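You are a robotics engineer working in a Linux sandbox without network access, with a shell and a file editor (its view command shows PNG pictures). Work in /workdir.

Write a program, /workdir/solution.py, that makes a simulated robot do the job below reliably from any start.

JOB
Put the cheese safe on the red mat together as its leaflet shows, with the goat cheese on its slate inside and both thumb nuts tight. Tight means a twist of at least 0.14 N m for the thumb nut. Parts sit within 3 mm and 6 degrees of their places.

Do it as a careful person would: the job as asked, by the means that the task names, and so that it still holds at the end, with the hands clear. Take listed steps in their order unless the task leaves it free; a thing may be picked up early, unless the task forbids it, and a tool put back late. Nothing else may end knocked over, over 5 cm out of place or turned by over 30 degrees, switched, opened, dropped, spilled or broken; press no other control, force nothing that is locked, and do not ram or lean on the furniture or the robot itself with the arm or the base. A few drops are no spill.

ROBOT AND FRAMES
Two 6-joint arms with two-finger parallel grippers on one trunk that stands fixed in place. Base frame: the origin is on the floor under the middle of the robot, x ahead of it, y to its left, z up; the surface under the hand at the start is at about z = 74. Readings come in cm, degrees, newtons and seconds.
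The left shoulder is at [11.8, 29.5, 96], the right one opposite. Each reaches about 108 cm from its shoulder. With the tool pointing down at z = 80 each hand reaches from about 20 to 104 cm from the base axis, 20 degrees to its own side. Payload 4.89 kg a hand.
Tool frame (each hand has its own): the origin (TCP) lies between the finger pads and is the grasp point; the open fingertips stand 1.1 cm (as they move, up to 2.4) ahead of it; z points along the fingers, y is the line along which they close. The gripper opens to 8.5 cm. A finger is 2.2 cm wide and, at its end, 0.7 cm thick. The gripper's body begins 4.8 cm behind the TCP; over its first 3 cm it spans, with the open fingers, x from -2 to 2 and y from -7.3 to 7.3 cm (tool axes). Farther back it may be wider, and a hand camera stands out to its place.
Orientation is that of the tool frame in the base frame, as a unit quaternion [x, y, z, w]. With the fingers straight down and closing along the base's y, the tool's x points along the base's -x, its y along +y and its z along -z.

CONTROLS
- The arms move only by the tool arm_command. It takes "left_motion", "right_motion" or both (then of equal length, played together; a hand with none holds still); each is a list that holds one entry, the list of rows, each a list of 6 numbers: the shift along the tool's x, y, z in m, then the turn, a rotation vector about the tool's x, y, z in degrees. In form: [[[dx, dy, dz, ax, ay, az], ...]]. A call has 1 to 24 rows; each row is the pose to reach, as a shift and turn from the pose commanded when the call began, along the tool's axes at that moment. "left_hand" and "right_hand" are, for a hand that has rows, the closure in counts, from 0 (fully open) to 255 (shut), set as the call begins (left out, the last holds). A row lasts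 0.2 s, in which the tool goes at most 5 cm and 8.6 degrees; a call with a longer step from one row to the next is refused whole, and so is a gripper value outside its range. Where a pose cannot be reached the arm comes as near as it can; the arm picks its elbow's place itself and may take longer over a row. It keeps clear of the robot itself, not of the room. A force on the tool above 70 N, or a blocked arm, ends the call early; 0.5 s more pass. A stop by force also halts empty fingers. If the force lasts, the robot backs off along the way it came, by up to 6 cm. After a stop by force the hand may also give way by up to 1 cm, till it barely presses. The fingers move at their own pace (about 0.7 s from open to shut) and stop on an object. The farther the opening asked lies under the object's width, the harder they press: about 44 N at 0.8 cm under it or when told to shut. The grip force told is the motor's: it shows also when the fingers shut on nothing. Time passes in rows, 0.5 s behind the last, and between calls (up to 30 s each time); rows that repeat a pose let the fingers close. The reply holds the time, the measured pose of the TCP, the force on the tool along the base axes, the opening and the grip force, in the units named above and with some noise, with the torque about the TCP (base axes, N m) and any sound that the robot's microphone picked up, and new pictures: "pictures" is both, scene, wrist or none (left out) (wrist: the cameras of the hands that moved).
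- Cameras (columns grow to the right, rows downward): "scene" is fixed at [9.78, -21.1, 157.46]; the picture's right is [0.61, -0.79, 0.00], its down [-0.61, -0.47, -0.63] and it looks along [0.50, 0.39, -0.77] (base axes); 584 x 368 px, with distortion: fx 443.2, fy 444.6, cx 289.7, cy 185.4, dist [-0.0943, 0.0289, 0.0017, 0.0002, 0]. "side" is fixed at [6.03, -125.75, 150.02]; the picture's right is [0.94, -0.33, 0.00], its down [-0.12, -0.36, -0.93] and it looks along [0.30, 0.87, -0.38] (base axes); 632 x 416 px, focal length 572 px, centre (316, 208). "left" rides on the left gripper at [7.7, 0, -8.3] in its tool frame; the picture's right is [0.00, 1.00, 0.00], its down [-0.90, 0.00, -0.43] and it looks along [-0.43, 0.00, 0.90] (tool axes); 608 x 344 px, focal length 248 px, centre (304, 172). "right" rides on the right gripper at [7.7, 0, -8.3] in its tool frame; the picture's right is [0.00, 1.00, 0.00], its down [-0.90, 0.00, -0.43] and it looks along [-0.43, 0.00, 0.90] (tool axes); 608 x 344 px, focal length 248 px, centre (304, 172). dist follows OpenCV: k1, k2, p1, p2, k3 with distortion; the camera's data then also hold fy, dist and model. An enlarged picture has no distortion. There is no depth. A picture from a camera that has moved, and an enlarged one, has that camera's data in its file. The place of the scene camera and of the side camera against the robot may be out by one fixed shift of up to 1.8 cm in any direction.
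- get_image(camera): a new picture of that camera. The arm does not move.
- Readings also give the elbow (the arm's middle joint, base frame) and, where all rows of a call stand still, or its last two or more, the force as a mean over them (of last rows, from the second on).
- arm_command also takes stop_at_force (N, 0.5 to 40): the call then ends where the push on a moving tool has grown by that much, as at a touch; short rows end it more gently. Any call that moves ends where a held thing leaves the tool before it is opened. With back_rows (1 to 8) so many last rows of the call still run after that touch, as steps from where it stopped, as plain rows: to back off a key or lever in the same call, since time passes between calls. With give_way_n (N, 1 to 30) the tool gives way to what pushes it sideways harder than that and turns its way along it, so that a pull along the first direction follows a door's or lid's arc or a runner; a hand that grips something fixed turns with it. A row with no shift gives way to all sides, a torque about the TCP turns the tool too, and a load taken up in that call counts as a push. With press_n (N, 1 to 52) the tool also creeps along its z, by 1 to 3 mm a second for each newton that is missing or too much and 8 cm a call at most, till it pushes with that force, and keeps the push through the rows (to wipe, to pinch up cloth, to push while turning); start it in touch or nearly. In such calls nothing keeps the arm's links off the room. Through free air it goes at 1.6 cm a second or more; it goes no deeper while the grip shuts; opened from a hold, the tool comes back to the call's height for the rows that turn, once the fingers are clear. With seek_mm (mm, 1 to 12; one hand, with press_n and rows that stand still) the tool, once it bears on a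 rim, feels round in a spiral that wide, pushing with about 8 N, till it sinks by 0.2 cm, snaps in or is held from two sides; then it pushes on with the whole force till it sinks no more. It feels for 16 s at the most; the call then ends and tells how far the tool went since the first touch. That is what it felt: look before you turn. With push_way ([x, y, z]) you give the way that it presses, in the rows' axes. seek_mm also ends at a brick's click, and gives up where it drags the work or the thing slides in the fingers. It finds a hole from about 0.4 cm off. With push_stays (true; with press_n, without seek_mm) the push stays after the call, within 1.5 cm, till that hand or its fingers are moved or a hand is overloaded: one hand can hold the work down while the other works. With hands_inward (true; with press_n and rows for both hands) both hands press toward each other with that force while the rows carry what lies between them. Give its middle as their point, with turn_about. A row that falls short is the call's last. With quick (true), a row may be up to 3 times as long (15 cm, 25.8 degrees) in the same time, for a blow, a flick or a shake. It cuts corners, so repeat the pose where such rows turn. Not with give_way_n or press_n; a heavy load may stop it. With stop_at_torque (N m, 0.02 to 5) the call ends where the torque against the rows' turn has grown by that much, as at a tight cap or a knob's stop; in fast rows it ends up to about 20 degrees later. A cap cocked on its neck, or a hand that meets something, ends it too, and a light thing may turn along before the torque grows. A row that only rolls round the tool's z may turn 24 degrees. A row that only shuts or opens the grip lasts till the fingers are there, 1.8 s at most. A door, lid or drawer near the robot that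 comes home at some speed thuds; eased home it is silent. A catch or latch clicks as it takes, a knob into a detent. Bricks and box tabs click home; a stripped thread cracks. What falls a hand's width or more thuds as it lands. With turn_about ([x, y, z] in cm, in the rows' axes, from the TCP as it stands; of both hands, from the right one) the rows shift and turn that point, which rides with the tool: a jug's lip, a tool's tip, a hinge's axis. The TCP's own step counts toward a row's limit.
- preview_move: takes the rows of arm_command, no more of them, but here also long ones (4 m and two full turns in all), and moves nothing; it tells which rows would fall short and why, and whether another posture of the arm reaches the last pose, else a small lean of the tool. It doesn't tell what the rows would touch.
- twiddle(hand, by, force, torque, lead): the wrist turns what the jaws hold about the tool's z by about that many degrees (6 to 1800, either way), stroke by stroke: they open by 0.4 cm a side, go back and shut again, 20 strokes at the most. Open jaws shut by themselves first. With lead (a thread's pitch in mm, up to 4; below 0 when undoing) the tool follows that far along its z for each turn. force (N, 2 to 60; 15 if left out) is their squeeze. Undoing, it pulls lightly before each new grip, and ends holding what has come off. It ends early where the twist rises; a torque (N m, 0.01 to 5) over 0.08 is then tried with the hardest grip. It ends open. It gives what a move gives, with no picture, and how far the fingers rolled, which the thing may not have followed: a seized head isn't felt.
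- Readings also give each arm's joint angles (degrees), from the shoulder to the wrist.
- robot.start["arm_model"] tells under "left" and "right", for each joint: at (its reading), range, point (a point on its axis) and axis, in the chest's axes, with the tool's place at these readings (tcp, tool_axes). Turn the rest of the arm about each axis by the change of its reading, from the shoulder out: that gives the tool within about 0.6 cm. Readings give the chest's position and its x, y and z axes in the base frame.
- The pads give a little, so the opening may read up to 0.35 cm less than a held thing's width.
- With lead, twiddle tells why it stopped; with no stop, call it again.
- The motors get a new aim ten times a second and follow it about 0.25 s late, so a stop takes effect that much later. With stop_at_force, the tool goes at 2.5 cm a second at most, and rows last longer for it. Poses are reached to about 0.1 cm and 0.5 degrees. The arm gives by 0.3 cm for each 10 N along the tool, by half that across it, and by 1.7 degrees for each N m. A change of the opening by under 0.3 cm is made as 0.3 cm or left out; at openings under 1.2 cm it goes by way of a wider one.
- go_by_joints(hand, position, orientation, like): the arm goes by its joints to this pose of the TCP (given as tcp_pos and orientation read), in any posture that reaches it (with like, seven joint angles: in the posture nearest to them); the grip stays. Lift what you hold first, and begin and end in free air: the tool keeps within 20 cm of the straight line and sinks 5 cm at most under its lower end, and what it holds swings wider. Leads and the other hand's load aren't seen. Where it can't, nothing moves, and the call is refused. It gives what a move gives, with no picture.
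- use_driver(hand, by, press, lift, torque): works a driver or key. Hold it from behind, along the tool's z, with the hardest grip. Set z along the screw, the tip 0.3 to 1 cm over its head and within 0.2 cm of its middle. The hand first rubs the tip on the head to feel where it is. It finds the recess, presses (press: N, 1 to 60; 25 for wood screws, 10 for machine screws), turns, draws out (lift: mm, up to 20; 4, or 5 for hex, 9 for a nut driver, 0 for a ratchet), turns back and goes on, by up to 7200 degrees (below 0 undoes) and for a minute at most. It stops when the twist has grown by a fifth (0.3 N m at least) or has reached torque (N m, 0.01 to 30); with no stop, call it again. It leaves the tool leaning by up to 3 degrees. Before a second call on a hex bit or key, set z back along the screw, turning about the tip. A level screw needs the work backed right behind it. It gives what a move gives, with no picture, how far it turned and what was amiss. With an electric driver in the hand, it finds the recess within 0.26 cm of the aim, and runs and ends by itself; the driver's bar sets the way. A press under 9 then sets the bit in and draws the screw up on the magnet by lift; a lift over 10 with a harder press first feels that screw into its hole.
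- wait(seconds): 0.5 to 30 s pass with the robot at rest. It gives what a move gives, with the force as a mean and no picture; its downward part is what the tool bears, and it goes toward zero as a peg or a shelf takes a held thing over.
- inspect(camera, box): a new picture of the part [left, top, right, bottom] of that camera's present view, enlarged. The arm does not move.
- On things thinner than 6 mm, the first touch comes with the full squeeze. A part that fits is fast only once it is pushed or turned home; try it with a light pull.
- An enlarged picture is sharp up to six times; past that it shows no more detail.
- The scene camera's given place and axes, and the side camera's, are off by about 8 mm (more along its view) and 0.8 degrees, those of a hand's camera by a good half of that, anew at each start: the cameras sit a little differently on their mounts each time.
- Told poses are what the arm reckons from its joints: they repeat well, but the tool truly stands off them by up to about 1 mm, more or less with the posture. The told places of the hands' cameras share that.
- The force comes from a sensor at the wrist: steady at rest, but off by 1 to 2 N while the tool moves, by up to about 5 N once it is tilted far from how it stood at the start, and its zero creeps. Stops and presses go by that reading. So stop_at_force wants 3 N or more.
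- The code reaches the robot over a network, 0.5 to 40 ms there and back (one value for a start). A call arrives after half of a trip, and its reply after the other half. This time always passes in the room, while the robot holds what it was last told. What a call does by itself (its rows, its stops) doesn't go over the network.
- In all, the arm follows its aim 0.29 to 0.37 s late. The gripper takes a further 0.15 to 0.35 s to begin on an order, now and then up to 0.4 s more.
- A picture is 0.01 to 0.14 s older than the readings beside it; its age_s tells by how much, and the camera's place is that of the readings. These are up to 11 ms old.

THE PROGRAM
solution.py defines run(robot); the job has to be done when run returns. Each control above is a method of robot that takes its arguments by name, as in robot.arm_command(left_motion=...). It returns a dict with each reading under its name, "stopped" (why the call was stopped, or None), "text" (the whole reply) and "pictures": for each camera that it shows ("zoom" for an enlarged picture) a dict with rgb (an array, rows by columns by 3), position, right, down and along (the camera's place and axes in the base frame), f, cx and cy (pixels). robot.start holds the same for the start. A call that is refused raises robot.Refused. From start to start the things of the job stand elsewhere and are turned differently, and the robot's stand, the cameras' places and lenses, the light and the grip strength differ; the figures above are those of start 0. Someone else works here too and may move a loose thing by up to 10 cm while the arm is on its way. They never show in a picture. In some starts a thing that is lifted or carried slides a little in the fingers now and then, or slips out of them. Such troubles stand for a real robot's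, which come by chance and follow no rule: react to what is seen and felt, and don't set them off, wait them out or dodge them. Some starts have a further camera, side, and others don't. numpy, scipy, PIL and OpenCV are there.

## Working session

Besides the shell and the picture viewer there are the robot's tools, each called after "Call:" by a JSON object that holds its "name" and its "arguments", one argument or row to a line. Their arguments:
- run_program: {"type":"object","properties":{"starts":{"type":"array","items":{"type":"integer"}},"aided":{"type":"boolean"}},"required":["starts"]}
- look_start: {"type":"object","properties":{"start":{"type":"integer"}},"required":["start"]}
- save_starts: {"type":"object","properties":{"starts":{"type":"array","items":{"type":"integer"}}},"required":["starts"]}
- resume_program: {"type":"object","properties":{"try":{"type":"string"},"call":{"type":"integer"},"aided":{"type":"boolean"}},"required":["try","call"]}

Start 0 reads:
time: 0.0
left_tcp_pos: [51.33, 48.49, 107.66]
left_orientation: [-0.002, 1.0, 0.0, 0.0]
left_contact_force: [0.0, 0.0, 0.0]
left_ft_torque: [0.0, 0.0, 0.0]
left_opening: 8.53
left_gripper_force: 0.0
left_joint angles: [-25.1, -6.6, 0.0, 106.0, 99.4, 90.0, -25.0]
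left_elbow: [1.79, 39.29, 138.18]
right_tcp_pos: [55.9, -3.9, 106.89]
right_orientation: [0.0, 1.0, 0.0, 0.0]
right_contact_force: [0.0, 0.0, 0.0]
right_ft_torque: [0.0, 0.0, 0.0]
right_opening: 8.53
right_gripper_force: 0.1
right_joint angles: [25.0, 17.1, 0.0, 81.0, 98.1, 90.0, 25.0]
right_elbow: [17.1, -36.11, 136.61]
chest position: [0.0, 0.02, 96.02]
chest axes: [[1.0, 0.0, 0.0], [0.0, 1.0, 0.0], [0.0, 0.0, 1.0]]
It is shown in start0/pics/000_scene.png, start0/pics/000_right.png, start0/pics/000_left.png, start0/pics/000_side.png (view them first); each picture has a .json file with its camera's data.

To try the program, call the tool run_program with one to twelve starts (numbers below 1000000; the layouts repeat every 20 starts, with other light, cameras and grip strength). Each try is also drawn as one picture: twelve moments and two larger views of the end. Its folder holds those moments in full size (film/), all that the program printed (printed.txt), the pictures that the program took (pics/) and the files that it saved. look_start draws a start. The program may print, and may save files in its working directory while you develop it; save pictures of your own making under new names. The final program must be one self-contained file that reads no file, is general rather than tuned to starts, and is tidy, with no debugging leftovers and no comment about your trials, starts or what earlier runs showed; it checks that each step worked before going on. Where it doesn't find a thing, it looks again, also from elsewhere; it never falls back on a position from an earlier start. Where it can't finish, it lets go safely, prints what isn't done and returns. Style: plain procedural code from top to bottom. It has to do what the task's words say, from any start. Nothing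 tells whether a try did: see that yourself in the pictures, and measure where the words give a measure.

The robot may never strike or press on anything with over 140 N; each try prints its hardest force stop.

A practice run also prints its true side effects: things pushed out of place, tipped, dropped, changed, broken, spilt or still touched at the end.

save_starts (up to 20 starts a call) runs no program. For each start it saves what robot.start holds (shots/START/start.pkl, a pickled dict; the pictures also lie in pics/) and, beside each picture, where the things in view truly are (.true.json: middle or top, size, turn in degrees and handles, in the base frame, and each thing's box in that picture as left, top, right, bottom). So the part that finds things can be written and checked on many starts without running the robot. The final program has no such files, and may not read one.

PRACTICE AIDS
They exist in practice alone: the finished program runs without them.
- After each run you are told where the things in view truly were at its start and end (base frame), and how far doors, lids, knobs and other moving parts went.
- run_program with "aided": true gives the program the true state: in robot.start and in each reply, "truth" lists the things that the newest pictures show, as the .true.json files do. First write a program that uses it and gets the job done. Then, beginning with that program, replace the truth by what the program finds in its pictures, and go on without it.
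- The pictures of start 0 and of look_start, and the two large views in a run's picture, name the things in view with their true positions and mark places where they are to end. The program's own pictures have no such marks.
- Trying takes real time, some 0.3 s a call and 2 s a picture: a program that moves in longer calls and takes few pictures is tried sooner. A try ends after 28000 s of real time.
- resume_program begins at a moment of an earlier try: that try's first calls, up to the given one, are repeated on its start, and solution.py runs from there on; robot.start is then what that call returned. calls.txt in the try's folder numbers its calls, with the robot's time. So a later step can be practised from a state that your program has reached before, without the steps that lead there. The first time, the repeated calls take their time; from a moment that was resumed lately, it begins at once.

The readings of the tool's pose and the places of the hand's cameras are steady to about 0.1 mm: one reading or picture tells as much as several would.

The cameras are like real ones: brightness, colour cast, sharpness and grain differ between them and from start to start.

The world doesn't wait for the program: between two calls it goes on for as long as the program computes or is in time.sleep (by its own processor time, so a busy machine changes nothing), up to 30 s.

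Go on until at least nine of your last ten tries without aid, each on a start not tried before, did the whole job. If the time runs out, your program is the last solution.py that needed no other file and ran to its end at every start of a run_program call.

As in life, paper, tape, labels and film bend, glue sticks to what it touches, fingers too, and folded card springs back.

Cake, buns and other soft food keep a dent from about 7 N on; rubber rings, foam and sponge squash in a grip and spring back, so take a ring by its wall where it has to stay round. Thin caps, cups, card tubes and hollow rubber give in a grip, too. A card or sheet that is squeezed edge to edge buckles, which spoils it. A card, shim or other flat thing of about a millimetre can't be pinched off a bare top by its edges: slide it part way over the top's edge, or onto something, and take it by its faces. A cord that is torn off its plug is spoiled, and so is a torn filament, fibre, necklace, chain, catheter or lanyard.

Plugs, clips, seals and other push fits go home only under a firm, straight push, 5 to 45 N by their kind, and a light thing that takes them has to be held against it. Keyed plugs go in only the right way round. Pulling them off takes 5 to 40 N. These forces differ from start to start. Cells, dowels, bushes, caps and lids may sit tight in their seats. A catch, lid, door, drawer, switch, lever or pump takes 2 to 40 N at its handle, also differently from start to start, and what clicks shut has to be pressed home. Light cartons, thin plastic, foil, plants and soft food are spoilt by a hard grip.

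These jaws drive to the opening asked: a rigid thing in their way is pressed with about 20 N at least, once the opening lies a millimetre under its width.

```bash
cd /workdir; ls -laR . | head -60; cat start0/pics/*.json; nproc; free -g; python3 -V; pip list 2>/dev/null
```

```text
.:
total 16
drwxr-xr-x  4 agent agent 4096 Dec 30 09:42 .
drwxr-xr-x 22 root  root  4096 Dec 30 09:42 ..
drwxr-xr-x  2 agent agent 4096 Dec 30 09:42 pics
drwxr-xr-x  3 agent agent 4096 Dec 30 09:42 start0

./pics:
total 8
drwxr-xr-x 2 agent agent 4096 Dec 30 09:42 .
drwxr-xr-x 4 agent agent 4096 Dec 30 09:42 ..

./start0:
total 12
drwxr-xr-x 3 agent agent 4096 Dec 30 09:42 .
drwxr-xr-x 4 agent agent 4096 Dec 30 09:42 ..
drwxr-xr-x 2 agent agent 4096 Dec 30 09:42 pics

./start0/pics:
total 1472
drwxr-xr-x 2 agent agent   4096 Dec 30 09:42 .
drwxr-xr-x 3 agent agent   4096 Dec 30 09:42 ..
-rw-r--r-- 1 agent agent    192 Jan  1  1970 000_left.json
-rw-r--r-- 1 agent agent 355560 Jan  1  1970 000_left.png
-rw-r--r-- 1 agent agent    191 Jan  1  1970 000_right.json
-rw-r--r-- 1 agent agent 311750 Jan  1  1970 000_right.png
-rw-r--r-- 1 agent agent    273 Jan  1  1970 000_scene.json
-rw-r--r-- 1 agent agent 331452 Jan  1  1970 000_scene.png
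-rw-r--r-- 1 agent agent    197 Jan  1  1970 000_side.json
-rw-r--r-- 1 agent agent 477141 Jan  1  1970 000_side.png
{"position": [43.58, 48.47, 115.95], "right": [-0.0035, 1.0, 0.0003], "down": [0.9023, 0.003, 0.4312], "along": [0.4312, 0.0018, -0.9023], "f": 248.5, "cx": 304.0, "cy": 172.0, "age_s": 0.046}{"position": [48.19, -4.03, 115.25], "right": [-0.001, 1.0, -0.0006], "down": [0.9023, 0.0011, 0.4311], "along": [0.4311, -0.0, -0.9023], "f": 248.5, "cx": 304.0, "cy": 172.0, "age_s": 0.026}{"position": [9.78, -21.1, 157.46], "right": [0.6101, -0.7923, 0.0], "down": [-0.6137, -0.4726, -0.6325], "along": [0.5012, 0.3859, -0.7745], "f": 443.2, "cx": 289.7, "cy": 185.4, "fy": 444.6, "dist": [-0.0943, 0.0289, 0.0017, 0.0002, 0], "model": "radial", "age_s": 0.045}{"position": [6.03, -125.75, 150.02], "right": [0.9449, -0.3273, 0.0], "down": [-0.1239, -0.3577, -0.9256], "along": [0.3029, 0.8746, -0.3786], "f": 571.5, "cx": 316.0, "cy": 208.0, "age_s": 0.045}2
               total        used        free      shared  buff/cache   available
Mem:               3           0           3           0           0           3
Swap:              0           0           0
Python 3.13.15
```

View /workdir/start0/pics/000_scene.png

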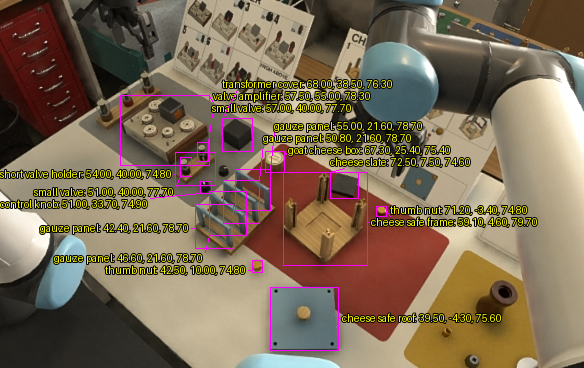

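View /workdir/start0/pics/000_right.png

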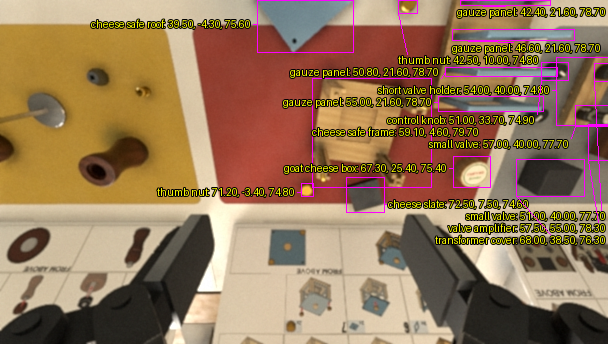

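View /workdir/start0/pics/000_left.png

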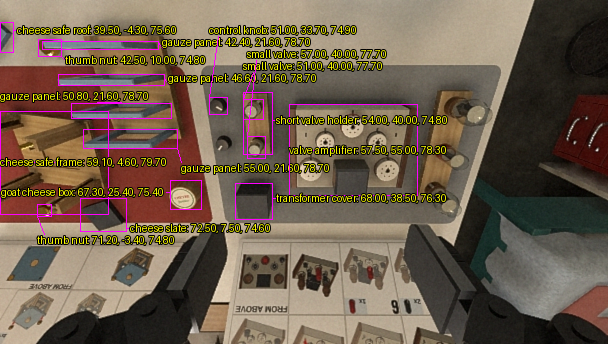

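View /workdir/start0/pics/000_side.png

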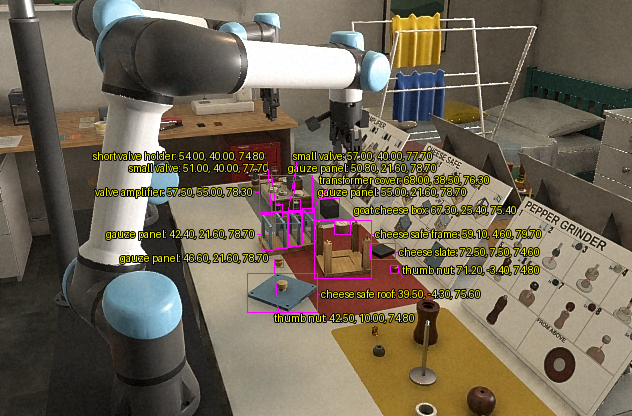

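Call:
{"name": "save_starts", "arguments": {
  "starts": [0,1,2,3,4,5,6,7,8,9,10,11,12,13,14,15,16,17,18,19]
}}

```text
shots/0: start.pkl, pics/000_scene.true.json, pics/000_right.true.json, pics/000_left.true.json, pics/000_side.true.json
shots/1: start.pkl, pics/000_scene.true.json, pics/000_right.true.json, pics/000_left.true.json, pics/000_side.true.json
shots/2: start.pkl, pics/000_scene.true.json, pics/000_right.true.json, pics/000_left.true.json, pics/000_side.true.json
shots/3: start.pkl, pics/000_scene.true.json, pics/000_right.true.json, pics/000_left.true.json, pics/000_side.true.json
shots/4: start.pkl, pics/000_scene.true.json, pics/000_right.true.json, pics/000_left.true.json, pics/000_side.true.json
shots/5: start.pkl, pics/000_scene.true.json, pics/000_right.true.json, pics/000_left.true.json, pics/000_side.true.json
shots/6: start.pkl, pics/000_scene.true.json, pics/000_right.true.json, pics/000_left.true.json, pics/000_side.true.json
shots/7: start.pkl, pics/000_scene.true.json, pics/000_right.true.json, pics/000_left.true.json, pics/000_side.true.json
shots/8: start.pkl, pics/000_scene.true.json, pics/000_right.true.json, pics/000_left.true.json, pics/000_side.true.json
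shots/9: start.pkl, pics/000_scene.true.json, pics/000_right.true.json, pics/000_left.true.json, pics/000_side.true.json
shots/10: start.pkl, pics/000_scene.true.json, pics/000_right.true.json, pics/000_left.true.json, pics/000_side.true.json
shots/11: start.pkl, pics/000_scene.true.json, pics/000_right.true.json, pics/000_left.true.json, pics/000_side.true.json
shots/12: start.pkl, pics/000_scene.true.json, pics/000_right.true.json, pics/000_left.true.json, pics/000_side.true.json
shots/13: start.pkl, pics/000_scene.true.json, pics/000_right.true.json, pics/000_left.true.json, pics/000_side.true.json
shots/14: start.pkl, pics/000_scene.true.json, pics/000_right.true.json, pics/000_left.true.json, pics/000_side.true.json
shots/15: start.pkl, pics/000_scene.true.json, pics/000_right.true.json, pics/000_left.true.json, pics/000_side.true.json
shots/16: start.pkl, pics/000_scene.true.json, pics/000_right.true.json, pics/000_left.true.json, pics/000_side.true.json
shots/17: start.pkl, pics/000_scene.true.json, pics/000_right.true.json, pics/000_left.true.json, pics/000_side.true.json
shots/18: start.pkl, pics/000_scene.true.json, pics/000_right.true.json, pics/000_left.true.json, pics/000_side.true.json
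shots/19: start.pkl, pics/000_scene.true.json, pics/000_right.true.json, pics/000_left.true.json, pics/000_side.true.json
```

```bash
cd /workdir; ls -R shots | head -40; python3 -c "import numpy,scipy,cv2,PIL;print(numpy.__version__,scipy.__version__,cv2.__version__,PIL.__version__)"; python3 -c "import matplotlib"; python3 -c "import torch"; which gcc g++ cc
```

```text
shots:
0
1
10
11
12
13
14
15
16
17
18
19
2
3
4
5
6
7
8
9

shots/0:
pics
start.pkl

shots/0/pics:
000_left.json
000_left.png
000_left.true.json
000_right.json
000_right.png
000_right.true.json
000_scene.json
000_scene.png
000_scene.true.json
000_side.json
000_side.png
000_side.true.json

2.3.5 1.16.1 4.12.0 12.3.0Traceback (most recent call last):
  File "<string>", line 1, in <module>
    import matplotlib
ModuleNotFoundError: No module named 'matplotlib'
Traceback (most recent call last):
  File "<string>", line 1, in <module>
    import torch
ModuleNotFoundError: No module named 'torch'
which: no gcc in (/usr/local/sbin:/usr/local/bin:/usr/sbin:/usr/bin:/sbin:/bin)
which: no g++ in (/usr/local/sbin:/usr/local/bin:/usr/sbin:/usr/bin:/sbin:/bin)
which: no cc in (/usr/local/sbin:/usr/local/bin:/usr/sbin:/usr/bin:/sbin:/bin)
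```

```bash
cd /workdir; cat shots/0/pics/000_scene.true.json; echo; python3 -c "
import pickle
s=pickle.load(open('shots/0/start.pkl','rb'))
for k,v in s.items():
    if k=='pictures':
        for c,p in v.items(): print(c,{a:(b.shape if a=='rgb' else b) for a,b in p.items()})
    else: print(k,v)
"
```

```text
{"time_s": 0.0, "things": [{"name": "cheese safe frame", "centre": [59.1, 4.6, 79.7], "size": [12.8, 12.8, 11.4], "yaw": -97.0, "tilt": 0, "foot_top_z": [74.0, 85.4], "box": [283, 172, 367, 265]}, {"name": "cheese slate", "centre": [72.5, 7.5, 74.6], "size": [5.6, 5.6, 1.3], "yaw": 19.0, "tilt": 0, "foot_top_z": [74.0, 75.3], "box": [330, 172, 358, 198]}, {"name": "goat cheese box", "centre": [67.3, 25.4, 75.4], "size": [4.8, 4.8, 2.8], "yaw": 100.0, "tilt": 0, "foot_top_z": [74.0, 76.8], "box": [265, 151, 284, 172]}, {"name": "gauze panel", "centre": [42.4, 21.6, 78.7], "size": [9.5, 0.7, 8.5], "yaw": -90.0, "tilt": 0, "foot_top_z": [74.5, 83.0], "box": [195, 204, 233, 248]}, {"name": "gauze panel", "centre": [46.6, 21.6, 78.7], "size": [9.5, 0.7, 8.5], "yaw": -90.0, "tilt": 0, "foot_top_z": [74.5, 83.0], "box": [209, 191, 246, 235]}, {"name": "gauze panel", "centre": [50.8, 21.6, 78.7], "size": [9.5, 0.7, 8.5], "yaw": -90.0, "tilt": 0, "foot_top_z": [74.5, 83.0], "box": [223, 180, 259, 223]}, {"name": "gauze panel", "centre": [55.0, 21.6, 78.7], "size": [9.5, 0.7, 8.5], "yaw": -90.0, "tilt": 0, "foot_top_z": [74.5, 83.0], "box": [235, 169, 270, 210]}, {"name": "cheese safe roof", "centre": [39.5, -4.3, 75.6], "size": [12.8, 12.8, 3.2], "yaw": -142.0, "tilt": 0, "foot_top_z": [74.0, 77.2], "box": [270, 287, 338, 350]}, {"name": "thumb nut", "centre": [42.5, 10.0, 74.8], "size": [2.2, 2.2, 1.6], "yaw": 132.0, "tilt": 0, "foot_top_z": [74.0, 75.6], "box": [252,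 260, 262, 272]}, {"name": "thumb nut", "centre": [71.2, -3.4, 74.8], "size": [2.2, 2.2, 1.6], "yaw": 21.0, "tilt": 0, "foot_top_z": [74.0, 75.6], "box": [376, 206, 386, 216]}, {"name": "small valve", "centre": [51.0, 40.0, 77.7], "size": [2.3, 2.3, 6.3], "yaw": -125.0, "tilt": 0, "foot_top_z": [74.6, 80.9], "box": [180, 157, 191, 176]}, {"name": "small valve", "centre": [57.0, 40.0, 77.7], "size": [2.3, 2.3, 6.3], "yaw": -40.0, "tilt": 0, "foot_top_z": [74.6, 80.9], "box": [197, 142, 208, 161]}, {"name": "valve amplifier", "centre": [57.5, 55.0, 78.3], "size": [19.0, 13.6, 8.6], "yaw": -90.0, "tilt": 0, "foot_top_z": [74.0, 82.6], "box": [120, 95, 209, 165]}, {"name": "short valve holder", "centre": [54.0, 40.0, 74.8], "size": [3.8, 10.0, 1.6], "yaw": -90.0, "tilt": 0, "foot_top_z": [74.0, 75.6], "box": [175, 152, 215, 185]}, {"name": "control knob", "centre": [51.0, 33.7, 74.9], "size": [2.6, 2.6, 1.7], "yaw": -30.0, "tilt": 0, "foot_top_z": [74.0, 75.7], "box": [200, 181, 211, 193]}, {"name": "transformer cover", "centre": [68.0, 38.5, 76.3], "size": [5.6, 5.0, 4.7], "yaw": -90.0, "tilt": 0, "foot_top_z": [74.0, 78.7], "box": [222, 118, 252, 151]}]}
stopped None
text time: 0.0
left_tcp_pos: [51.33, 48.49, 107.66]
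left_orientation: [-0.002, 1.0, 0.0, 0.0]
left_contact_force: [0.0, 0.0, 0.0]
left_ft_torque: [0.0, 0.0, 0.0]
left_opening: 8.53
left_gripper_force: 0.0
left_joint angles: [-25.1, -6.6, 0.0, 106.0, 99.4, 90.0, -25.0]
left_elbow: [1.79, 39.29, 138.18]
right_tcp_pos: [55.9, -3.9, 106.89]
right_orientation: [0.0, 1.0, 0.0, 0.0]
right_contact_force: [0.0, 0.0, 0.0]
right_ft_torque: [0.0, 0.0, 0.0]
right_opening: 8.53
right_gripper_force: 0.1
right_joint angles: [25.0, 17.1, 0.0, 81.0, 98.1, 90.0, 25.0]
right_elbow: [17.1, -36.11, 136.61]
chest position: [0.0, 0.02, 96.02]
chest axes: [[1.0, 0.0, 0.0], [0.0, 1.0, 0.0], [0.0, 0.0, 1.0]]
time 0.0
left_tcp_pos [51.33, 48.49, 107.66]
left_orientation [-0.002, 1.0, 0.0, 0.0]
left_contact_force [0.0, 0.0, 0.0]
left_ft_torque [0.0, 0.0, 0.0]
left_opening 8.53
left_gripper_force 0.0
left_joint angles [-25.1, -6.6, 0.0, 106.0, 99.4, 90.0, -25.0]
left_elbow [1.79, 39.29, 138.18]
right_tcp_pos [55.9, -3.9, 106.89]
right_orientation [0.0, 1.0, 0.0, 0.0]
right_contact_force [0.0, 0.0, 0.0]
right_ft_torque [0.0, 0.0, 0.0]
right_opening 8.53
right_gripper_force 0.1
right_joint angles [25.0, 17.1, 0.0, 81.0, 98.1, 90.0, 25.0]
right_elbow [17.1, -36.11, 136.61]
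chest position [0.0, 0.02, 96.02]
chest axes [[1.0, 0.0, 0.0], [0.0, 1.0, 0.0], [0.0, 0.0, 1.0]]
scene {'position': array([  9.78, -21.1 , 157.46]), 'right': array([ 0.6101, -0.7923,  0.    ]), 'down': array([-0.6137, -0.4726, -0.6325]), 'along': array([ 0.5012,  0.3859, -0.7745]), 'f': 443.2, 'cx': 289.7, 'cy': 185.4, 'fy': 444.6, 'dist': array([-0.0943,  0.0289,  0.0017,  0.0002,  0.    ]), 'model': 'radial', 'age_s': 0.045, 'rgb': (368, 584, 3)}
right {'position': array([ 48.19,  -4.03, 115.25]), 'right': array([-1.e-03,  1.e+00, -6.e-04]), 'down': array([0.9023, 0.0011, 0.4311]), 'along': array([ 0.4311, -0.    , -0.9023]), 'f': 248.5, 'cx': 304.0, 'cy': 172.0, 'age_s': 0.026, 'rgb': (344, 608, 3)}
left {'position': array([ 43.58,  48.47, 115.95]), 'right': array([-3.5e-03,  1.0e+00,  3.0e-04]), 'down': array([0.9023, 0.003 , 0.4312]), 'along': array([ 0.4312,  0.0018, -0.9023]), 'f': 248.5, 'cx': 304.0, 'cy': 172.0, 'age_s': 0.046, 'rgb': (344, 608, 3)}
side {'position': array([   6.03, -125.75,  150.02]), 'right': array([ 0.9449, -0.3273,  0.    ]), 'down': array([-0.1239, -0.3577, -0.9256]), 'along': array([ 0.3029,  0.8746, -0.3786]), 'f': 571.5, 'cx': 316.0, 'cy': 208.0, 'age_s': 0.045, 'rgb': (416, 632, 3)}
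arm_model {'left': {'at': [-25.15, -6.64, 0.0, 105.96, 99.36, 90.03, -24.98], 'range': [[-170.0, 170.0], [-95.0, 112.0], [0.0, 0.0], [2.0, 164.0], [-66.0, 273.0], [-170.0, 170.0], [-175.0, 175.0]], 'point': [[6.0, 42.0, 0.0], [11.86, 29.51, 0.0], [11.86, 29.51, 0.0], [1.85, 39.28, 42.22], [36.87, 55.72, 35.87], [42.26, 44.22, 35.87], [51.32, 48.48, 25.87]], 'axis': [[0.0, 0.0, -1.0], [-0.425, 0.9052, 0.0], [0.0, 0.0, 0.0], [-0.425, 0.9052, 0.0], [0.425, -0.9052, 0.0], [0.9052, 0.425, 0.0007], [-0.0004, -0.0007, 1.0]], 'slides': [False, False, False, False, False, False, False], 'tcp': [51.33, 48.49, 11.67], 'tool_axes': [[-1.0, -0.0029, -0.0004], [-0.0029, 1.0, 0.0007], [0.0004, 0.0007, -1.0]]}, 'right': {'at': [25.02, 17.14, 0.0, 80.96, 98.14, 90.01, 25.01], 'range': [[-170.0, 170.0], [-95.0, 112.0], [0.0, 0.0], [2.0, 164.0], [-66.0, 273.0], [-170.0, 170.0], [-175.0, 175.0]], 'point': [[6.0, -42.0, 0.0], [0.16, -29.49, 0.0], [0.16, -29.49, 0.0], [17.06, -36.07, 40.61], [52.22, -19.66, 35.09], [46.85, -8.15, 35.09], [55.92, -3.92, 25.09]], 'axis': [[0.0, 0.0, 1.0], [-0.4229, 0.9062, 0.0], [0.0, 0.0, 0.0], [-0.4229, 0.9062, 0.0], [0.4229, -0.9062, 0.0], [-0.9062, -0.4229, -0.0006], [0.0006, 0.0001, -1.0]], 'slides': [False, False, False, False, False, False, False], 'tcp': [55.93, -3.91, 10.89], 'tool_axes': [[-1.0, -0.0002, -0.0006], [-0.0002, 1.0, 0.0001], [0.0006, 0.0001, -1.0]]}}
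```

```bash
cd /workdir; cat > /tmp/lay.py <<'E'
import json,glob,pickle
for s in range(20):
    th={}
    for f in glob.glob(f'shots/{s}/pics/*.true.json'):
        for t in json.load(open(f))['things']:
            th[(t['name'],tuple(t['centre']))]=t
    st=pickle.load(open(f'shots/{s}/start.pkl','rb'))
    print('START',s,st['left_tcp_pos'],st['right_tcp_pos'],st['chest position'],list(st['pictures']), st['pictures']['scene']['position'], st['arm_model']['left']['point'][0])
    for k,t in sorted(th.items()):
        if any(w in k[0] for w in ['cheese','gauze','thumb']) or 'rack' in k[0]:
            print('    ',t['name'],t['centre'],t['size'],t['yaw'],t['foot_top_z'])
    print('     other:',sorted({k[0] for k in th if not any(w in k[0] for w in ['cheese','gauze','thumb'])}))
E
python3 /tmp/lay.py
python3 - <<'E'
from PIL import Image
for part in range(2):
    W=Image.new('RGB',(584*3,368*4))
    for i in range(10):
        s=part*10+i
        W.paste(Image.open(f'/workdir/shots/{s}/pics/000_scene.png'),((i%3)*584,(i//3)*368))
    W.save(f'/tmp/sc{part}.png')
E
```

```text
START 0 [51.33, 48.49, 107.66] [55.9, -3.9, 106.89] [0.0, 0.02, 96.02] ['scene', 'right', 'left', 'side'] [  9.78 -21.1  157.46] [6.0, 42.0, 0.0]
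     cheese safe frame [59.1, 4.6, 79.7] [12.8, 12.8, 11.4] -97.0 [74.0, 85.4]
     cheese safe roof [39.5, -4.3, 75.6] [12.8, 12.8, 3.2] -142.0 [74.0, 77.2]
     cheese slate [72.5, 7.5, 74.6] [5.6, 5.6, 1.3] 19.0 [74.0, 75.3]
     gauze panel [42.4, 21.6, 78.7] [9.5, 0.7, 8.5] -90.0 [74.5, 83.0]
     gauze panel [46.6, 21.6, 78.7] [9.5, 0.7, 8.5] -90.0 [74.5, 83.0]
     gauze panel [50.8, 21.6, 78.7] [9.5, 0.7, 8.5] -90.0 [74.5, 83.0]
     gauze panel [55.0, 21.6, 78.7] [9.5, 0.7, 8.5] -90.0 [74.5, 83.0]
     goat cheese box [67.3, 25.4, 75.4] [4.8, 4.8, 2.8] 100.0 [74.0, 76.8]
     thumb nut [42.5, 10.0, 74.8] [2.2, 2.2, 1.6] 132.0 [74.0, 75.6]
     thumb nut [71.2, -3.4, 74.8] [2.2, 2.2, 1.6] 21.0 [74.0, 75.6]
     other: ['control knob', 'short valve holder', 'small valve', 'transformer cover', 'valve amplifier']
START 1 [66.6, 31.89, 102.7] [49.76, -25.8, 106.52] [-0.0, -0.01, 96.0] ['scene', 'right', 'left', 'side'] [ 26.69  63.87 135.23] [6.0, 42.0, 0.0]
     cheese safe frame [62.1, -2.0, 79.7] [12.8, 12.8, 11.4] -85.0 [74.0, 85.4]
     cheese safe roof [51.8, -19.0, 75.6] [12.8, 12.8, 3.2] -160.0 [74.0, 77.2]
     cheese slate [67.4, -27.7, 74.6] [5.6, 5.6, 1.3] -142.0 [74.0, 75.3]
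     gauze panel [54.1, 16.2, 78.7] [9.5, 0.7, 8.5] -104.0 [74.5, 83.0]
     gauze panel [58.2, 15.2, 78.7] [9.5, 0.7, 8.5] -104.0 [74.5, 83.0]
     gauze panel [62.2, 14.2, 78.7] [9.5, 0.7, 8.5] -104.0 [74.5, 83.0]
     gauze panel [66.3, 13.2, 78.7] [9.5, 0.7, 8.5] -104.0 [74.5, 83.0]
     goat cheese box [70.2, -18.1, 75.4] [4.8, 4.8, 2.8] -33.0 [74.0, 76.8]
     thumb nut [35.0, 7.0, 74.8] [2.2, 2.2, 1.6] -9.0 [74.0, 75.6]
     thumb nut [63.3, -15.5, 74.8] [2.2, 2.2, 1.6] -63.0 [74.0, 75.6]
     other: ['control knob', 'short valve holder', 'small valve', 'transformer cover']
START 2 [66.15, 35.41, 106.8] [63.4, -13.28, 99.52] [-0.01, 0.01, 96.0] ['scene', 'right', 'left', 'side'] [115.04  22.   145.4 ] [6.0, 42.0, 0.0]
     cheese safe frame [61.2, 6.0, 79.7] [12.8, 12.8, 11.4] -88.0 [74.0, 85.4]
     cheese safe roof [55.0, -15.4, 75.6] [12.8, 12.8, 3.2] -171.0 [74.0, 77.2]
     cheese slate [67.3, -25.2, 74.6] [5.6, 5.6, 1.3] -178.0 [74.0, 75.3]
     gauze panel [55.0, 21.8, 78.7] [9.5, 0.7, 8.5] -77.0 [74.5, 83.0]
     gauze panel [59.0, 22.8, 78.7] [9.5, 0.7, 8.5] -77.0 [74.5, 83.0]
     gauze panel [63.1, 23.7, 78.7] [9.5, 0.7, 8.5] -77.0 [74.5, 83.0]
     gauze panel [67.2, 24.7, 78.7] [9.5, 0.7, 8.5] -77.0 [74.5, 83.0]
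     goat cheese box [72.2, 3.3, 75.4] [4.8, 4.8, 2.8] 76.0 [74.0, 76.8]
     thumb nut [42.7, 14.8, 74.8] [2.2, 2.2, 1.6] -163.0 [74.0, 75.6]
     thumb nut [47.5, 3.1, 74.8] [2.2, 2.2, 1.6] -98.0 [74.0, 75.6]
     other: ['control knob', 'grinder body', 'grinder spring', 'small valve', 'transformer cover']
START 3 [51.16, 22.97, 109.61] [52.77, -18.87, 110.03] [0.01, 0.0, 96.0] ['scene', 'right', 'left', 'side'] [ 38.4  -73.18 131.63] [6.0, 42.0, 0.0]
     cheese safe frame [70.2, -4.5, 79.7] [12.8, 12.8, 11.4] 170.0 [74.0, 85.4]
     cheese safe roof [56.7, -25.9, 75.6] [12.8, 12.8, 3.2] 48.0 [74.0, 77.2]
     cheese slate [74.0, -31.8, 74.6] [5.6, 5.6, 1.3] 170.0 [74.0, 75.3]
     gauze panel [59.8, 13.0, 78.7] [9.5, 0.7, 8.5] -94.0 [74.5, 83.0]
     gauze panel [63.9, 12.7, 78.7] [9.5, 0.7, 8.5] -94.0 [74.5, 83.0]
     gauze panel [68.1, 12.4, 78.7] [9.5, 0.7, 8.5] -94.0 [74.5, 83.0]
     gauze panel [72.3, 12.2, 78.7] [9.5, 0.7, 8.5] -94.0 [74.5, 83.0]
     goat cheese box [73.1, -18.5, 75.4] [4.8, 4.8, 2.8] -124.0 [74.0, 76.8]
     thumb nut [44.7, -9.1, 74.8] [2.2, 2.2, 1.6] 41.0 [74.0, 75.6]
     thumb nut [59.7, -7.9, 74.8] [2.2, 2.2, 1.6] -118.0 [74.0, 75.6]
     other: ['control knob', 'panel holder', 'short valve holder', 'small valve']
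START 4 [56.8, 23.84, 109.27] [52.84, -18.69, 110.01] [-0.0, -0.0, 95.98] ['scene', 'right', 'left', 'side'] [-19.7   69.26 147.54] [6.0, 42.0, 0.0]
     cheese safe frame [60.2, -0.1, 79.7] [12.8, 12.8, 11.4] -102.0 [74.0, 85.4]
     cheese safe roof [51.1, -17.8, 75.6] [12.8, 12.8, 3.2] -23.0 [74.0, 77.2]
     cheese slate [69.5, -21.1, 74.6] [5.6, 5.6, 1.3] 34.0 [74.0, 75.3]
     gauze panel [44.5, 15.7, 78.7] [9.5, 0.7, 8.5] -93.0 [74.5, 83.0]
     gauze panel [48.7, 15.5, 78.7] [9.5, 0.7, 8.5] -93.0 [74.5, 83.0]
     gauze panel [52.9, 15.3, 78.7] [9.5, 0.7, 8.5] -93.0 [74.5, 83.0]
     gauze panel [57.0, 15.1, 78.7] [9.5, 0.7, 8.5] -93.0 [74.5, 83.0]
     goat cheese box [67.2, -11.8, 75.4] [4.8, 4.8, 2.8] -180.0 [74.0, 76.8]
     thumb nut [41.7, -6.2, 74.8] [2.2, 2.2, 1.6] -112.0 [74.0, 75.6]
     thumb nut [74.3, 6.5, 74.8] [2.2, 2.2, 1.6] 73.0 [74.0, 75.6]
     other: ['control knob', 'panel holder', 'small valve', 'transformer cover']
START 5 [57.33, 37.42, 104.92] [60.37, -13.87, 109.91] [0.0, 0.01, 96.0] ['scene', 'right', 'left', 'side'] [102.01  40.   153.18] [6.0, 42.0, 0.0]
     cheese safe frame [55.8, 5.3, 79.7] [12.8, 12.8, 11.4] -96.0 [74.0, 85.4]
     cheese safe roof [39.9, -19.0, 75.6] [12.8, 12.8, 3.2] 70.0 [74.0, 77.2]
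     cheese slate [71.2, -27.4, 74.6] [5.6, 5.6, 1.3] 86.0 [74.0, 75.3]
     gauze panel [49.4, 23.8, 78.7] [9.5, 0.7, 8.5] -101.0 [74.5, 83.0]
     gauze panel [53.6, 23.0, 78.7] [9.5, 0.7, 8.5] -101.0 [74.5, 83.0]
     gauze panel [57.7, 22.2, 78.7] [9.5, 0.7, 8.5] -101.0 [74.5, 83.0]
     gauze panel [61.8, 21.4, 78.7] [9.5, 0.7, 8.5] -101.0 [74.5, 83.0]
     goat cheese box [64.6, -9.8, 75.4] [4.8, 4.8, 2.8] -130.0 [74.0, 76.8]
     thumb nut [66.0, 1.2, 74.8] [2.2, 2.2, 1.6] 59.0 [74.0, 75.6]
     thumb nut [71.1, 8.7, 74.8] [2.2, 2.2, 1.6] -75.0 [74.0, 75.6]
     other: ['control knob', 'short valve holder', 'small valve', 'transformer cover']
START 6 [67.63, 26.93, 105.52] [54.7, -25.11, 102.97] [0.02, -0.01, 96.0] ['scene', 'right', 'left', 'side'] [ 18.17  83.22 157.2 ] [6.0, 42.0, 0.0]
     cheese safe frame [51.8, -6.4, 79.7] [12.8, 12.8, 11.4] -81.0 [74.0, 85.4]
     cheese safe roof [53.1, -26.4, 75.6] [12.8, 12.8, 3.2] 64.0 [74.0, 77.2]
     cheese slate [69.9, -24.5, 74.6] [5.6, 5.6, 1.3] 33.0 [74.0, 75.3]
     gauze panel [55.1, 12.8, 78.7] [9.5, 0.7, 8.5] -89.0 [74.5, 83.0]
     gauze panel [59.3, 12.9, 78.7] [9.5, 0.7, 8.5] -89.0 [74.5, 83.0]
     gauze panel [63.5, 13.0, 78.7] [9.5, 0.7, 8.5] -89.0 [74.5, 83.0]
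     gauze panel [67.7, 13.1, 78.7] [9.5, 0.7, 8.5] -89.0 [74.5, 83.0]
     goat cheese box [68.2, -2.0, 75.4] [4.8, 4.8, 2.8] -160.0 [74.0, 76.8]
     thumb nut [39.4, -4.6, 74.8] [2.2, 2.2, 1.6] -119.0 [74.0, 75.6]
     thumb nut [68.1, -9.5, 74.8] [2.2, 2.2, 1.6] 148.0 [74.0, 75.6]
     other: ['control knob', 'grinder body', 'grinder spring', 'small valve', 'transformer cover']
START 7 [62.15, 33.75, 103.96] [52.43, -19.78, 105.76] [0.01, 0.0, 96.0] ['scene', 'right', 'left', 'side'] [  2.81 -78.49 152.97] [6.0, 42.0, 0.0]
     cheese safe frame [59.4, -1.7, 79.7] [12.8, 12.8, 11.4] 164.0 [74.0, 85.4]
     cheese safe roof [43.7, -20.7, 75.6] [12.8, 12.8, 3.2] 23.0 [74.0, 77.2]
     cheese slate [64.8, -20.0, 74.6] [5.6, 5.6, 1.3] 76.0 [74.0, 75.3]
     gauze panel [48.5, 16.4, 78.7] [9.5, 0.7, 8.5] -75.0 [74.5, 83.0]
     gauze panel [52.5, 17.5, 78.7] [9.5, 0.7, 8.5] -75.0 [74.5, 83.0]
     gauze panel [56.6, 18.6, 78.7] [9.5, 0.7, 8.5] -75.0 [74.5, 83.0]
     gauze panel [60.6, 19.8, 78.7] [9.5, 0.7, 8.5] -75.0 [74.5, 83.0]
     goat cheese box [72.2, -9.8, 75.4] [4.8, 4.8, 2.8] -44.0 [74.0, 76.8]
     thumb nut [39.6, 22.8, 74.8] [2.2, 2.2, 1.6] -21.0 [74.0, 75.6]
     thumb nut [47.8, 3.7, 74.8] [2.2, 2.2, 1.6] 90.0 [74.0, 75.6]
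     other: ['control knob', 'short valve holder', 'small valve', 'transformer cover']
START 8 [57.16, 21.16, 101.9] [53.87, -30.83, 108.54] [0.0, 0.01, 96.0] ['scene', 'right', 'left', 'side'] [ 93.16  45.51 140.49] [6.0, 42.0, 0.0]
     cheese safe frame [63.4, -4.4, 79.7] [12.8, 12.8, 11.4] -84.0 [74.0, 85.4]
     cheese safe roof [55.2, -26.8, 75.6] [12.8, 12.8, 3.2] 165.0 [74.0, 77.2]
     cheese slate [73.9, -29.6, 74.6] [5.6, 5.6, 1.3] -85.0 [74.0, 75.3]
     gauze panel [48.4, 11.1, 78.7] [9.5, 0.7, 8.5] -83.0 [74.5, 83.0]
     gauze panel [52.6, 11.7, 78.7] [9.5, 0.7, 8.5] -83.0 [74.5, 83.0]
     gauze panel [56.8, 12.2, 78.7] [9.5, 0.7, 8.5] -83.0 [74.5, 83.0]
     gauze panel [60.9, 12.8, 78.7] [9.5, 0.7, 8.5] -83.0 [74.5, 83.0]
     goat cheese box [78.1, -7.7, 75.4] [4.8, 4.8, 2.8] 12.0 [74.0, 76.8]
     thumb nut [73.9, 0.9, 74.8] [2.2, 2.2, 1.6] 98.0 [74.0, 75.6]
     thumb nut [76.2, -20.8, 74.8] [2.2, 2.2, 1.6] 52.0 [74.0, 75.6]
     other: ['control knob', 'panel holder', 'short valve holder', 'small valve']
START 9 [52.98, 39.36, 109.65] [54.86, -11.65, 103.16] [0.03, -0.0, 96.0] ['scene', 'right', 'left', 'side'] [ 15.4   64.22 135.77] [6.0, 42.0, 0.0]
     cheese safe frame [57.1, 3.2, 79.7] [12.8, 12.8, 11.4] -99.0 [74.0, 85.4]
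     cheese safe roof [38.0, -11.5, 75.6] [12.8, 12.8, 3.2] -168.0 [74.0, 77.2]
     cheese slate [71.7, 7.8, 74.6] [5.6, 5.6, 1.3] -144.0 [74.0, 75.3]
     gauze panel [56.9, 21.0, 78.7] [9.5, 0.7, 8.5] -86.0 [74.5, 83.0]
     gauze panel [61.1, 21.3, 78.7] [9.5, 0.7, 8.5] -86.0 [74.5, 83.0]
     gauze panel [65.3, 21.6, 78.7] [9.5, 0.7, 8.5] -86.0 [74.5, 83.0]
     gauze panel [69.5, 22.0, 78.7] [9.5, 0.7, 8.5] -86.0 [74.5, 83.0]
     goat cheese box [68.1, -10.2, 75.4] [4.8, 4.8, 2.8] 3.0 [74.0, 76.8]
     thumb nut [48.3, 17.0, 74.8] [2.2, 2.2, 1.6] -1.0 [74.0, 75.6]
     thumb nut [62.6, -16.2, 74.8] [2.2, 2.2, 1.6] -119.0 [74.0, 75.6]
     other: ['control knob', 'grinder body', 'grinder spring', 'short valve holder', 'small valve']
START 10 [55.73, 5.93, 102.67] [59.05, -40.81, 107.6] [-0.03, -0.0, 96.01] ['scene', 'right', 'left', 'side'] [ 88.3  -61.66 147.26] [6.0, 42.0, 0.0]
     cheese safe frame [66.8, -11.0, 79.7] [12.8, 12.8, 11.4] 101.0 [74.0, 85.4]
     cheese safe roof [48.5, -31.9, 75.6] [12.8, 12.8, 3.2] -173.0 [74.0, 77.2]
     cheese slate [68.8, -29.2, 74.6] [5.6, 5.6, 1.3] 164.0 [74.0, 75.3]
     gauze panel [42.1, 7.0, 78.7] [9.5, 0.7, 8.5] -107.0 [74.5, 83.0]
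     gauze panel [46.1, 5.8, 78.7] [9.5, 0.7, 8.5] -107.0 [74.5, 83.0]
     gauze panel [50.2, 4.6, 78.7] [9.5, 0.7, 8.5] -107.0 [74.5, 83.0]
     gauze panel [54.2, 3.4, 78.7] [9.5, 0.7, 8.5] -107.0 [74.5, 83.0]
     goat cheese box [61.6, -40.9, 75.4] [4.8, 4.8, 2.8] -96.0 [74.0, 76.8]
     thumb nut [43.3, -13.1, 74.8] [2.2, 2.2, 1.6] -58.0 [74.0, 75.6]
     thumb nut [62.0, 11.1, 74.8] [2.2, 2.2, 1.6] -113.0 [74.0, 75.6]
     other: ['control knob', 'grinder body', 'panel holder', 'small valve']
START 11 [56.62, 37.59, 108.83] [58.85, -14.39, 103.79] [0.0, 0.0, 96.01] ['scene', 'right', 'left', 'side'] [ 23.53 100.38 148.91] [6.0, 42.0, 0.0]
     cheese safe frame [72.3, 2.8, 79.7] [12.8, 12.8, 11.4] -100.0 [74.0, 85.4]
     cheese safe roof [53.0, -10.1, 75.6] [12.8, 12.8, 3.2] 74.0 [74.0, 77.2]
     cheese slate [85.5, -22.3, 74.6] [5.6, 5.6, 1.3] -55.0 [74.0, 75.3]
     gauze panel [73.0, 22.3, 78.7] [9.5, 0.7, 8.5] -81.0 [74.5, 83.0]
     gauze panel [77.1, 22.9, 78.7] [9.5, 0.7, 8.5] -81.0 [74.5, 83.0]
     gauze panel [81.3, 23.6, 78.7] [9.5, 0.7, 8.5] -81.0 [74.5, 83.0]
     gauze panel [85.4, 24.3, 78.7] [9.5, 0.7, 8.5] -81.0 [74.5, 83.0]
     goat cheese box [85.3, 6.9, 75.4] [4.8, 4.8, 2.8] 34.0 [74.0, 76.8]
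     thumb nut [48.4, 15.3, 74.8] [2.2, 2.2, 1.6] -87.0 [74.0, 75.6]
     thumb nut [56.4, 7.2, 74.8] [2.2, 2.2, 1.6] 156.0 [74.0, 75.6]
     other: ['control knob', 'grinder spring', 'grinding cone', 'short valve holder', 'small valve']
START 12 [59.13, 39.63, 108.2] [54.48, -12.99, 107.11] [-0.01, -0.0, 96.01] ['scene', 'right', 'left', 'side'] [107.31  -8.05 159.71] [6.0, 42.0, 0.0]
     cheese safe frame [58.4, 0.4, 79.7] [12.8, 12.8, 11.4] -82.0 [74.0, 85.4]
     cheese safe roof [45.2, -17.3, 75.6] [12.8, 12.8, 3.2] 52.0 [74.0, 77.2]
     cheese slate [67.9, -28.0, 74.6] [5.6, 5.6, 1.3] -102.0 [74.0, 75.3]
     gauze panel [53.1, 18.2, 78.7] [9.5, 0.7, 8.5] -98.0 [74.5, 83.0]
     gauze panel [57.3, 17.6, 78.7] [9.5, 0.7, 8.5] -98.0 [74.5, 83.0]
     gauze panel [61.4, 17.0, 78.7] [9.5, 0.7, 8.5] -98.0 [74.5, 83.0]
     gauze panel [65.6, 16.4, 78.7] [9.5, 0.7, 8.5] -98.0 [74.5, 83.0]
     goat cheese box [64.6, -14.6, 75.4] [4.8, 4.8, 2.8] 71.0 [74.0, 76.8]
     thumb nut [72.3, 19.8, 74.8] [2.2, 2.2, 1.6] 126.0 [74.0, 75.6]
     thumb nut [73.9, -2.9, 74.8] [2.2, 2.2, 1.6] 102.0 [74.0, 75.6]
     other: ['control knob', 'short valve holder', 'small valve', 'transformer cover', 'valve amplifier']
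START 13 [64.62, 28.52, 108.31] [68.37, -24.84, 101.46] [0.01, -0.0, 96.01] ['scene', 'right', 'left', 'side'] [136.78  -7.62 170.52] [6.0, 42.0, 0.0]
     cheese safe frame [60.9, 4.8, 79.7] [12.8, 12.8, 11.4] -92.0 [74.0, 85.4]
     cheese safe roof [39.1, -12.4, 75.6] [12.8, 12.8, 3.2] 153.0 [74.0, 77.2]
     cheese slate [72.1, -20.9, 74.6] [5.6, 5.6, 1.3] -33.0 [74.0, 75.3]
     gauze panel [44.8, 20.9, 78.7] [9.5, 0.7, 8.5] -99.0 [74.5, 83.0]
     gauze panel [49.0, 20.2, 78.7] [9.5, 0.7, 8.5] -99.0 [74.5, 83.0]
     gauze panel [53.1, 19.6, 78.7] [9.5, 0.7, 8.5] -99.0 [74.5, 83.0]
     gauze panel [57.3, 19.0, 78.7] [9.5, 0.7, 8.5] -99.0 [74.5, 83.0]
     goat cheese box [48.3, -27.3, 75.4] [4.8, 4.8, 2.8] 15.0 [74.0, 76.8]
     thumb nut [38.0, 16.4, 74.8] [2.2, 2.2, 1.6] -13.0 [74.0, 75.6]
     thumb nut [66.7, -12.2, 74.8] [2.2, 2.2, 1.6] -109.0 [74.0, 75.6]
     other: ['grinder body', 'grinder spring', 'grinding cone', 'leaflet', 'small valve', 'transformer cover']
START 14 [53.59, 16.45, 107.85] [51.96, -20.98, 101.52] [-0.01, -0.0, 95.99] ['scene', 'right', 'left', 'side'] [  8.07 -67.51 133.51] [6.0, 42.0, 0.0]
     cheese safe frame [59.0, -7.1, 79.7] [12.8, 12.8, 11.4] -90.0 [74.0, 85.4]
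     cheese safe roof [57.4, -23.7, 75.6] [12.8, 12.8, 3.2] -93.0 [74.0, 77.2]
     cheese slate [70.5, -27.0, 74.6] [5.6, 5.6, 1.3] 151.0 [74.0, 75.3]
     gauze panel [56.8, 7.5, 78.7] [9.5, 0.7, 8.5] -89.0 [74.5, 83.0]
     gauze panel [61.0, 7.5, 78.7] [9.5, 0.7, 8.5] -89.0 [74.5, 83.0]
     gauze panel [65.2, 7.6, 78.7] [9.5, 0.7, 8.5] -89.0 [74.5, 83.0]
     gauze panel [69.4, 7.6, 78.7] [9.5, 0.7, 8.5] -89.0 [74.5, 83.0]
     goat cheese box [42.4, -21.4, 75.4] [4.8, 4.8, 2.8] -119.0 [74.0, 76.8]
     thumb nut [46.7, -5.2, 74.8] [2.2, 2.2, 1.6] -76.0 [74.0, 75.6]
     thumb nut [73.0, -7.2, 74.8] [2.2, 2.2, 1.6] 46.0 [74.0, 75.6]
     other: ['control knob', 'grinder body', 'grinder spring', 'small valve']
START 15 [54.18, 28.77, 101.53] [57.68, -17.45, 100.55] [0.01, -0.02, 96.0] ['scene', 'right', 'left', 'side'] [106.19 -21.37 141.94] [6.0, 42.0, 0.0]
     cheese safe frame [56.5, 4.8, 79.7] [12.8, 12.8, 11.4] -98.0 [74.0, 85.4]
     cheese safe roof [39.1, -12.8, 75.6] [12.8, 12.8, 3.2] -103.0 [74.0, 77.2]
     cheese slate [70.9, 16.0, 74.6] [5.6, 5.6, 1.3] 29.0 [74.0, 75.3]
     gauze panel [44.9, 21.7, 78.7] [9.5, 0.7, 8.5] -79.0 [74.5, 83.0]
     gauze panel [49.0, 22.5, 78.7] [9.5, 0.7, 8.5] -79.0 [74.5, 83.0]
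     gauze panel [53.1, 23.3, 78.7] [9.5, 0.7, 8.5] -79.0 [74.5, 83.0]
     gauze panel [57.3, 24.2, 78.7] [9.5, 0.7, 8.5] -79.0 [74.5, 83.0]
     goat cheese box [69.0, 4.8, 75.4] [4.8, 4.8, 2.8] 104.0 [74.0, 76.8]
     thumb nut [60.1, -7.4, 74.8] [2.2, 2.2, 1.6] 144.0 [74.0, 75.6]
     thumb nut [71.4, -6.8, 74.8] [2.2, 2.2, 1.6] 177.0 [74.0, 75.6]
     other: ['control knob', 'grinder body', 'panel holder', 'small valve']
START 16 [71.63, 30.84, 100.02] [53.17, -17.57, 100.66] [-0.0, -0.0, 96.01] ['scene', 'right', 'left', 'side'] [ 39.66  42.1  161.69] [6.0, 42.0, 0.0]
     cheese safe frame [83.7, 1.4, 79.7] [12.8, 12.8, 11.4] -2.0 [74.0, 85.4]
     cheese safe roof [61.9, -17.5, 75.6] [12.8, 12.8, 3.2] 48.0 [74.0, 77.2]
     cheese slate [79.1, -19.7, 74.6] [5.6, 5.6, 1.3] 36.0 [74.0, 75.3]
     gauze panel [55.0, 10.3, 78.7] [9.5, 0.7, 8.5] -85.0 [74.5, 83.0]
     gauze panel [59.2, 10.7, 78.7] [9.5, 0.7, 8.5] -85.0 [74.5, 83.0]
     gauze panel [63.4, 11.1, 78.7] [9.5, 0.7, 8.5] -85.0 [74.5, 83.0]
     gauze panel [67.5, 11.5, 78.7] [9.5, 0.7, 8.5] -85.0 [74.5, 83.0]
     goat cheese box [83.5, -30.0, 75.4] [4.8, 4.8, 2.8] -137.0 [74.0, 76.8]
     thumb nut [71.4, -2.3, 74.8] [2.2, 2.2, 1.6] -89.0 [74.0, 75.6]
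     thumb nut [74.4, 13.4, 74.8] [2.2, 2.2, 1.6] -3.0 [74.0, 75.6]
     other: ['control knob', 'short valve holder', 'small valve', 'transformer cover']
START 17 [58.82, 36.72, 108.84] [61.3, -16.93, 101.09] [-0.0, 0.0, 96.0] ['scene', 'right', 'left', 'side'] [113.52 -24.35 135.73] [6.0, 42.0, 0.0]
     cheese safe frame [64.4, 5.7, 79.7] [12.8, 12.8, 11.4] -80.0 [74.0, 85.4]
     cheese safe roof [45.2, -0.8, 75.6] [12.8, 12.8, 3.2] 29.0 [74.0, 77.2]
     cheese slate [60.4, -20.4, 74.6] [5.6, 5.6, 1.3] 86.0 [74.0, 75.3]
     gauze panel [50.2, 21.0, 78.7] [9.5, 0.7, 8.5] -88.0 [74.5, 83.0]
     gauze panel [54.4, 21.2, 78.7] [9.5, 0.7, 8.5] -88.0 [74.5, 83.0]
     gauze panel [58.6, 21.3, 78.7] [9.5, 0.7, 8.5] -88.0 [74.5, 83.0]
     gauze panel [62.8, 21.4, 78.7] [9.5, 0.7, 8.5] -88.0 [74.5, 83.0]
     goat cheese box [75.6, -6.4, 75.4] [4.8, 4.8, 2.8] 17.0 [74.0, 76.8]
     thumb nut [70.1, 17.1, 74.8] [2.2, 2.2, 1.6] 36.0 [74.0, 75.6]
     thumb nut [76.4, 5.0, 74.8] [2.2, 2.2, 1.6] -16.0 [74.0, 75.6]
     other: ['grinder body', 'grinder spring', 'grinding cone', 'short valve holder', 'small valve']
START 18 [60.4, 33.42, 99.27] [60.38, -18.8, 107.64] [-0.0, 0.01, 95.99] ['scene', 'right', 'left', 'side'] [106.34 -22.77 150.36] [6.0, 42.0, 0.0]
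     cheese safe frame [66.8, 4.3, 79.7] [12.8, 12.8, 11.4] -92.0 [74.0, 85.4]
     cheese safe roof [59.0, -11.8, 75.6] [12.8, 12.8, 3.2] -90.0 [74.0, 77.2]
     cheese slate [78.6, 2.1, 74.6] [5.6, 5.6, 1.3] 162.0 [74.0, 75.3]
     gauze panel [59.1, 18.6, 78.7] [9.5, 0.7, 8.5] -90.0 [74.5, 83.0]
     gauze panel [63.3, 18.6, 78.7] [9.5, 0.7, 8.5] -90.0 [74.5, 83.0]
     gauze panel [67.5, 18.6, 78.7] [9.5, 0.7, 8.5] -90.0 [74.5, 83.0]
     gauze panel [71.7, 18.6, 78.7] [9.5, 0.7, 8.5] -90.0 [74.5, 83.0]
     goat cheese box [60.6, -23.2, 75.4] [4.8, 4.8, 2.8] -180.0 [74.0, 76.8]
     thumb nut [49.4, -13.9, 74.8] [2.2, 2.2, 1.6] 154.0 [74.0, 75.6]
     thumb nut [70.0, -19.0, 74.8] [2.2, 2.2, 1.6] 46.0 [74.0, 75.6]
     other: ['control knob', 'short valve holder', 'small valve', 'transformer cover']
START 19 [62.54, 50.62, 101.02] [59.28, -7.22, 106.07] [0.0, 0.01, 95.99] ['scene', 'right', 'left', 'side'] [130.94  28.48 187.65] [6.0, 42.0, 0.0]
     cheese safe frame [71.0, 8.2, 79.7] [12.8, 12.8, 11.4] -112.0 [74.0, 85.4]
     cheese safe roof [57.0, -11.1, 75.6] [12.8, 12.8, 3.2] 96.0 [74.0, 77.2]
     cheese slate [77.7, -12.6, 74.6] [5.6, 5.6, 1.3] -176.0 [74.0, 75.3]
     gauze panel [68.3, 25.7, 78.7] [9.5, 0.7, 8.5] -88.0 [74.5, 83.0]
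     gauze panel [72.5, 25.9, 78.7] [9.5, 0.7, 8.5] -88.0 [74.5, 83.0]
     gauze panel [76.7, 26.1, 78.7] [9.5, 0.7, 8.5] -88.0 [74.5, 83.0]
     gauze panel [80.9, 26.2, 78.7] [9.5, 0.7, 8.5] -88.0 [74.5, 83.0]
     goat cheese box [55.7, 8.3, 75.4] [4.8, 4.8, 2.8] -171.0 [74.0, 76.8]
     thumb nut [52.5, 23.3, 74.8] [2.2, 2.2, 1.6] -75.0 [74.0, 75.6]
     thumb nut [63.0, 24.4, 74.8] [2.2, 2.2, 1.6] -157.0 [74.0, 75.6]
     other: ['control knob', 'short valve holder', 'small valve', 'valve amplifier']
```

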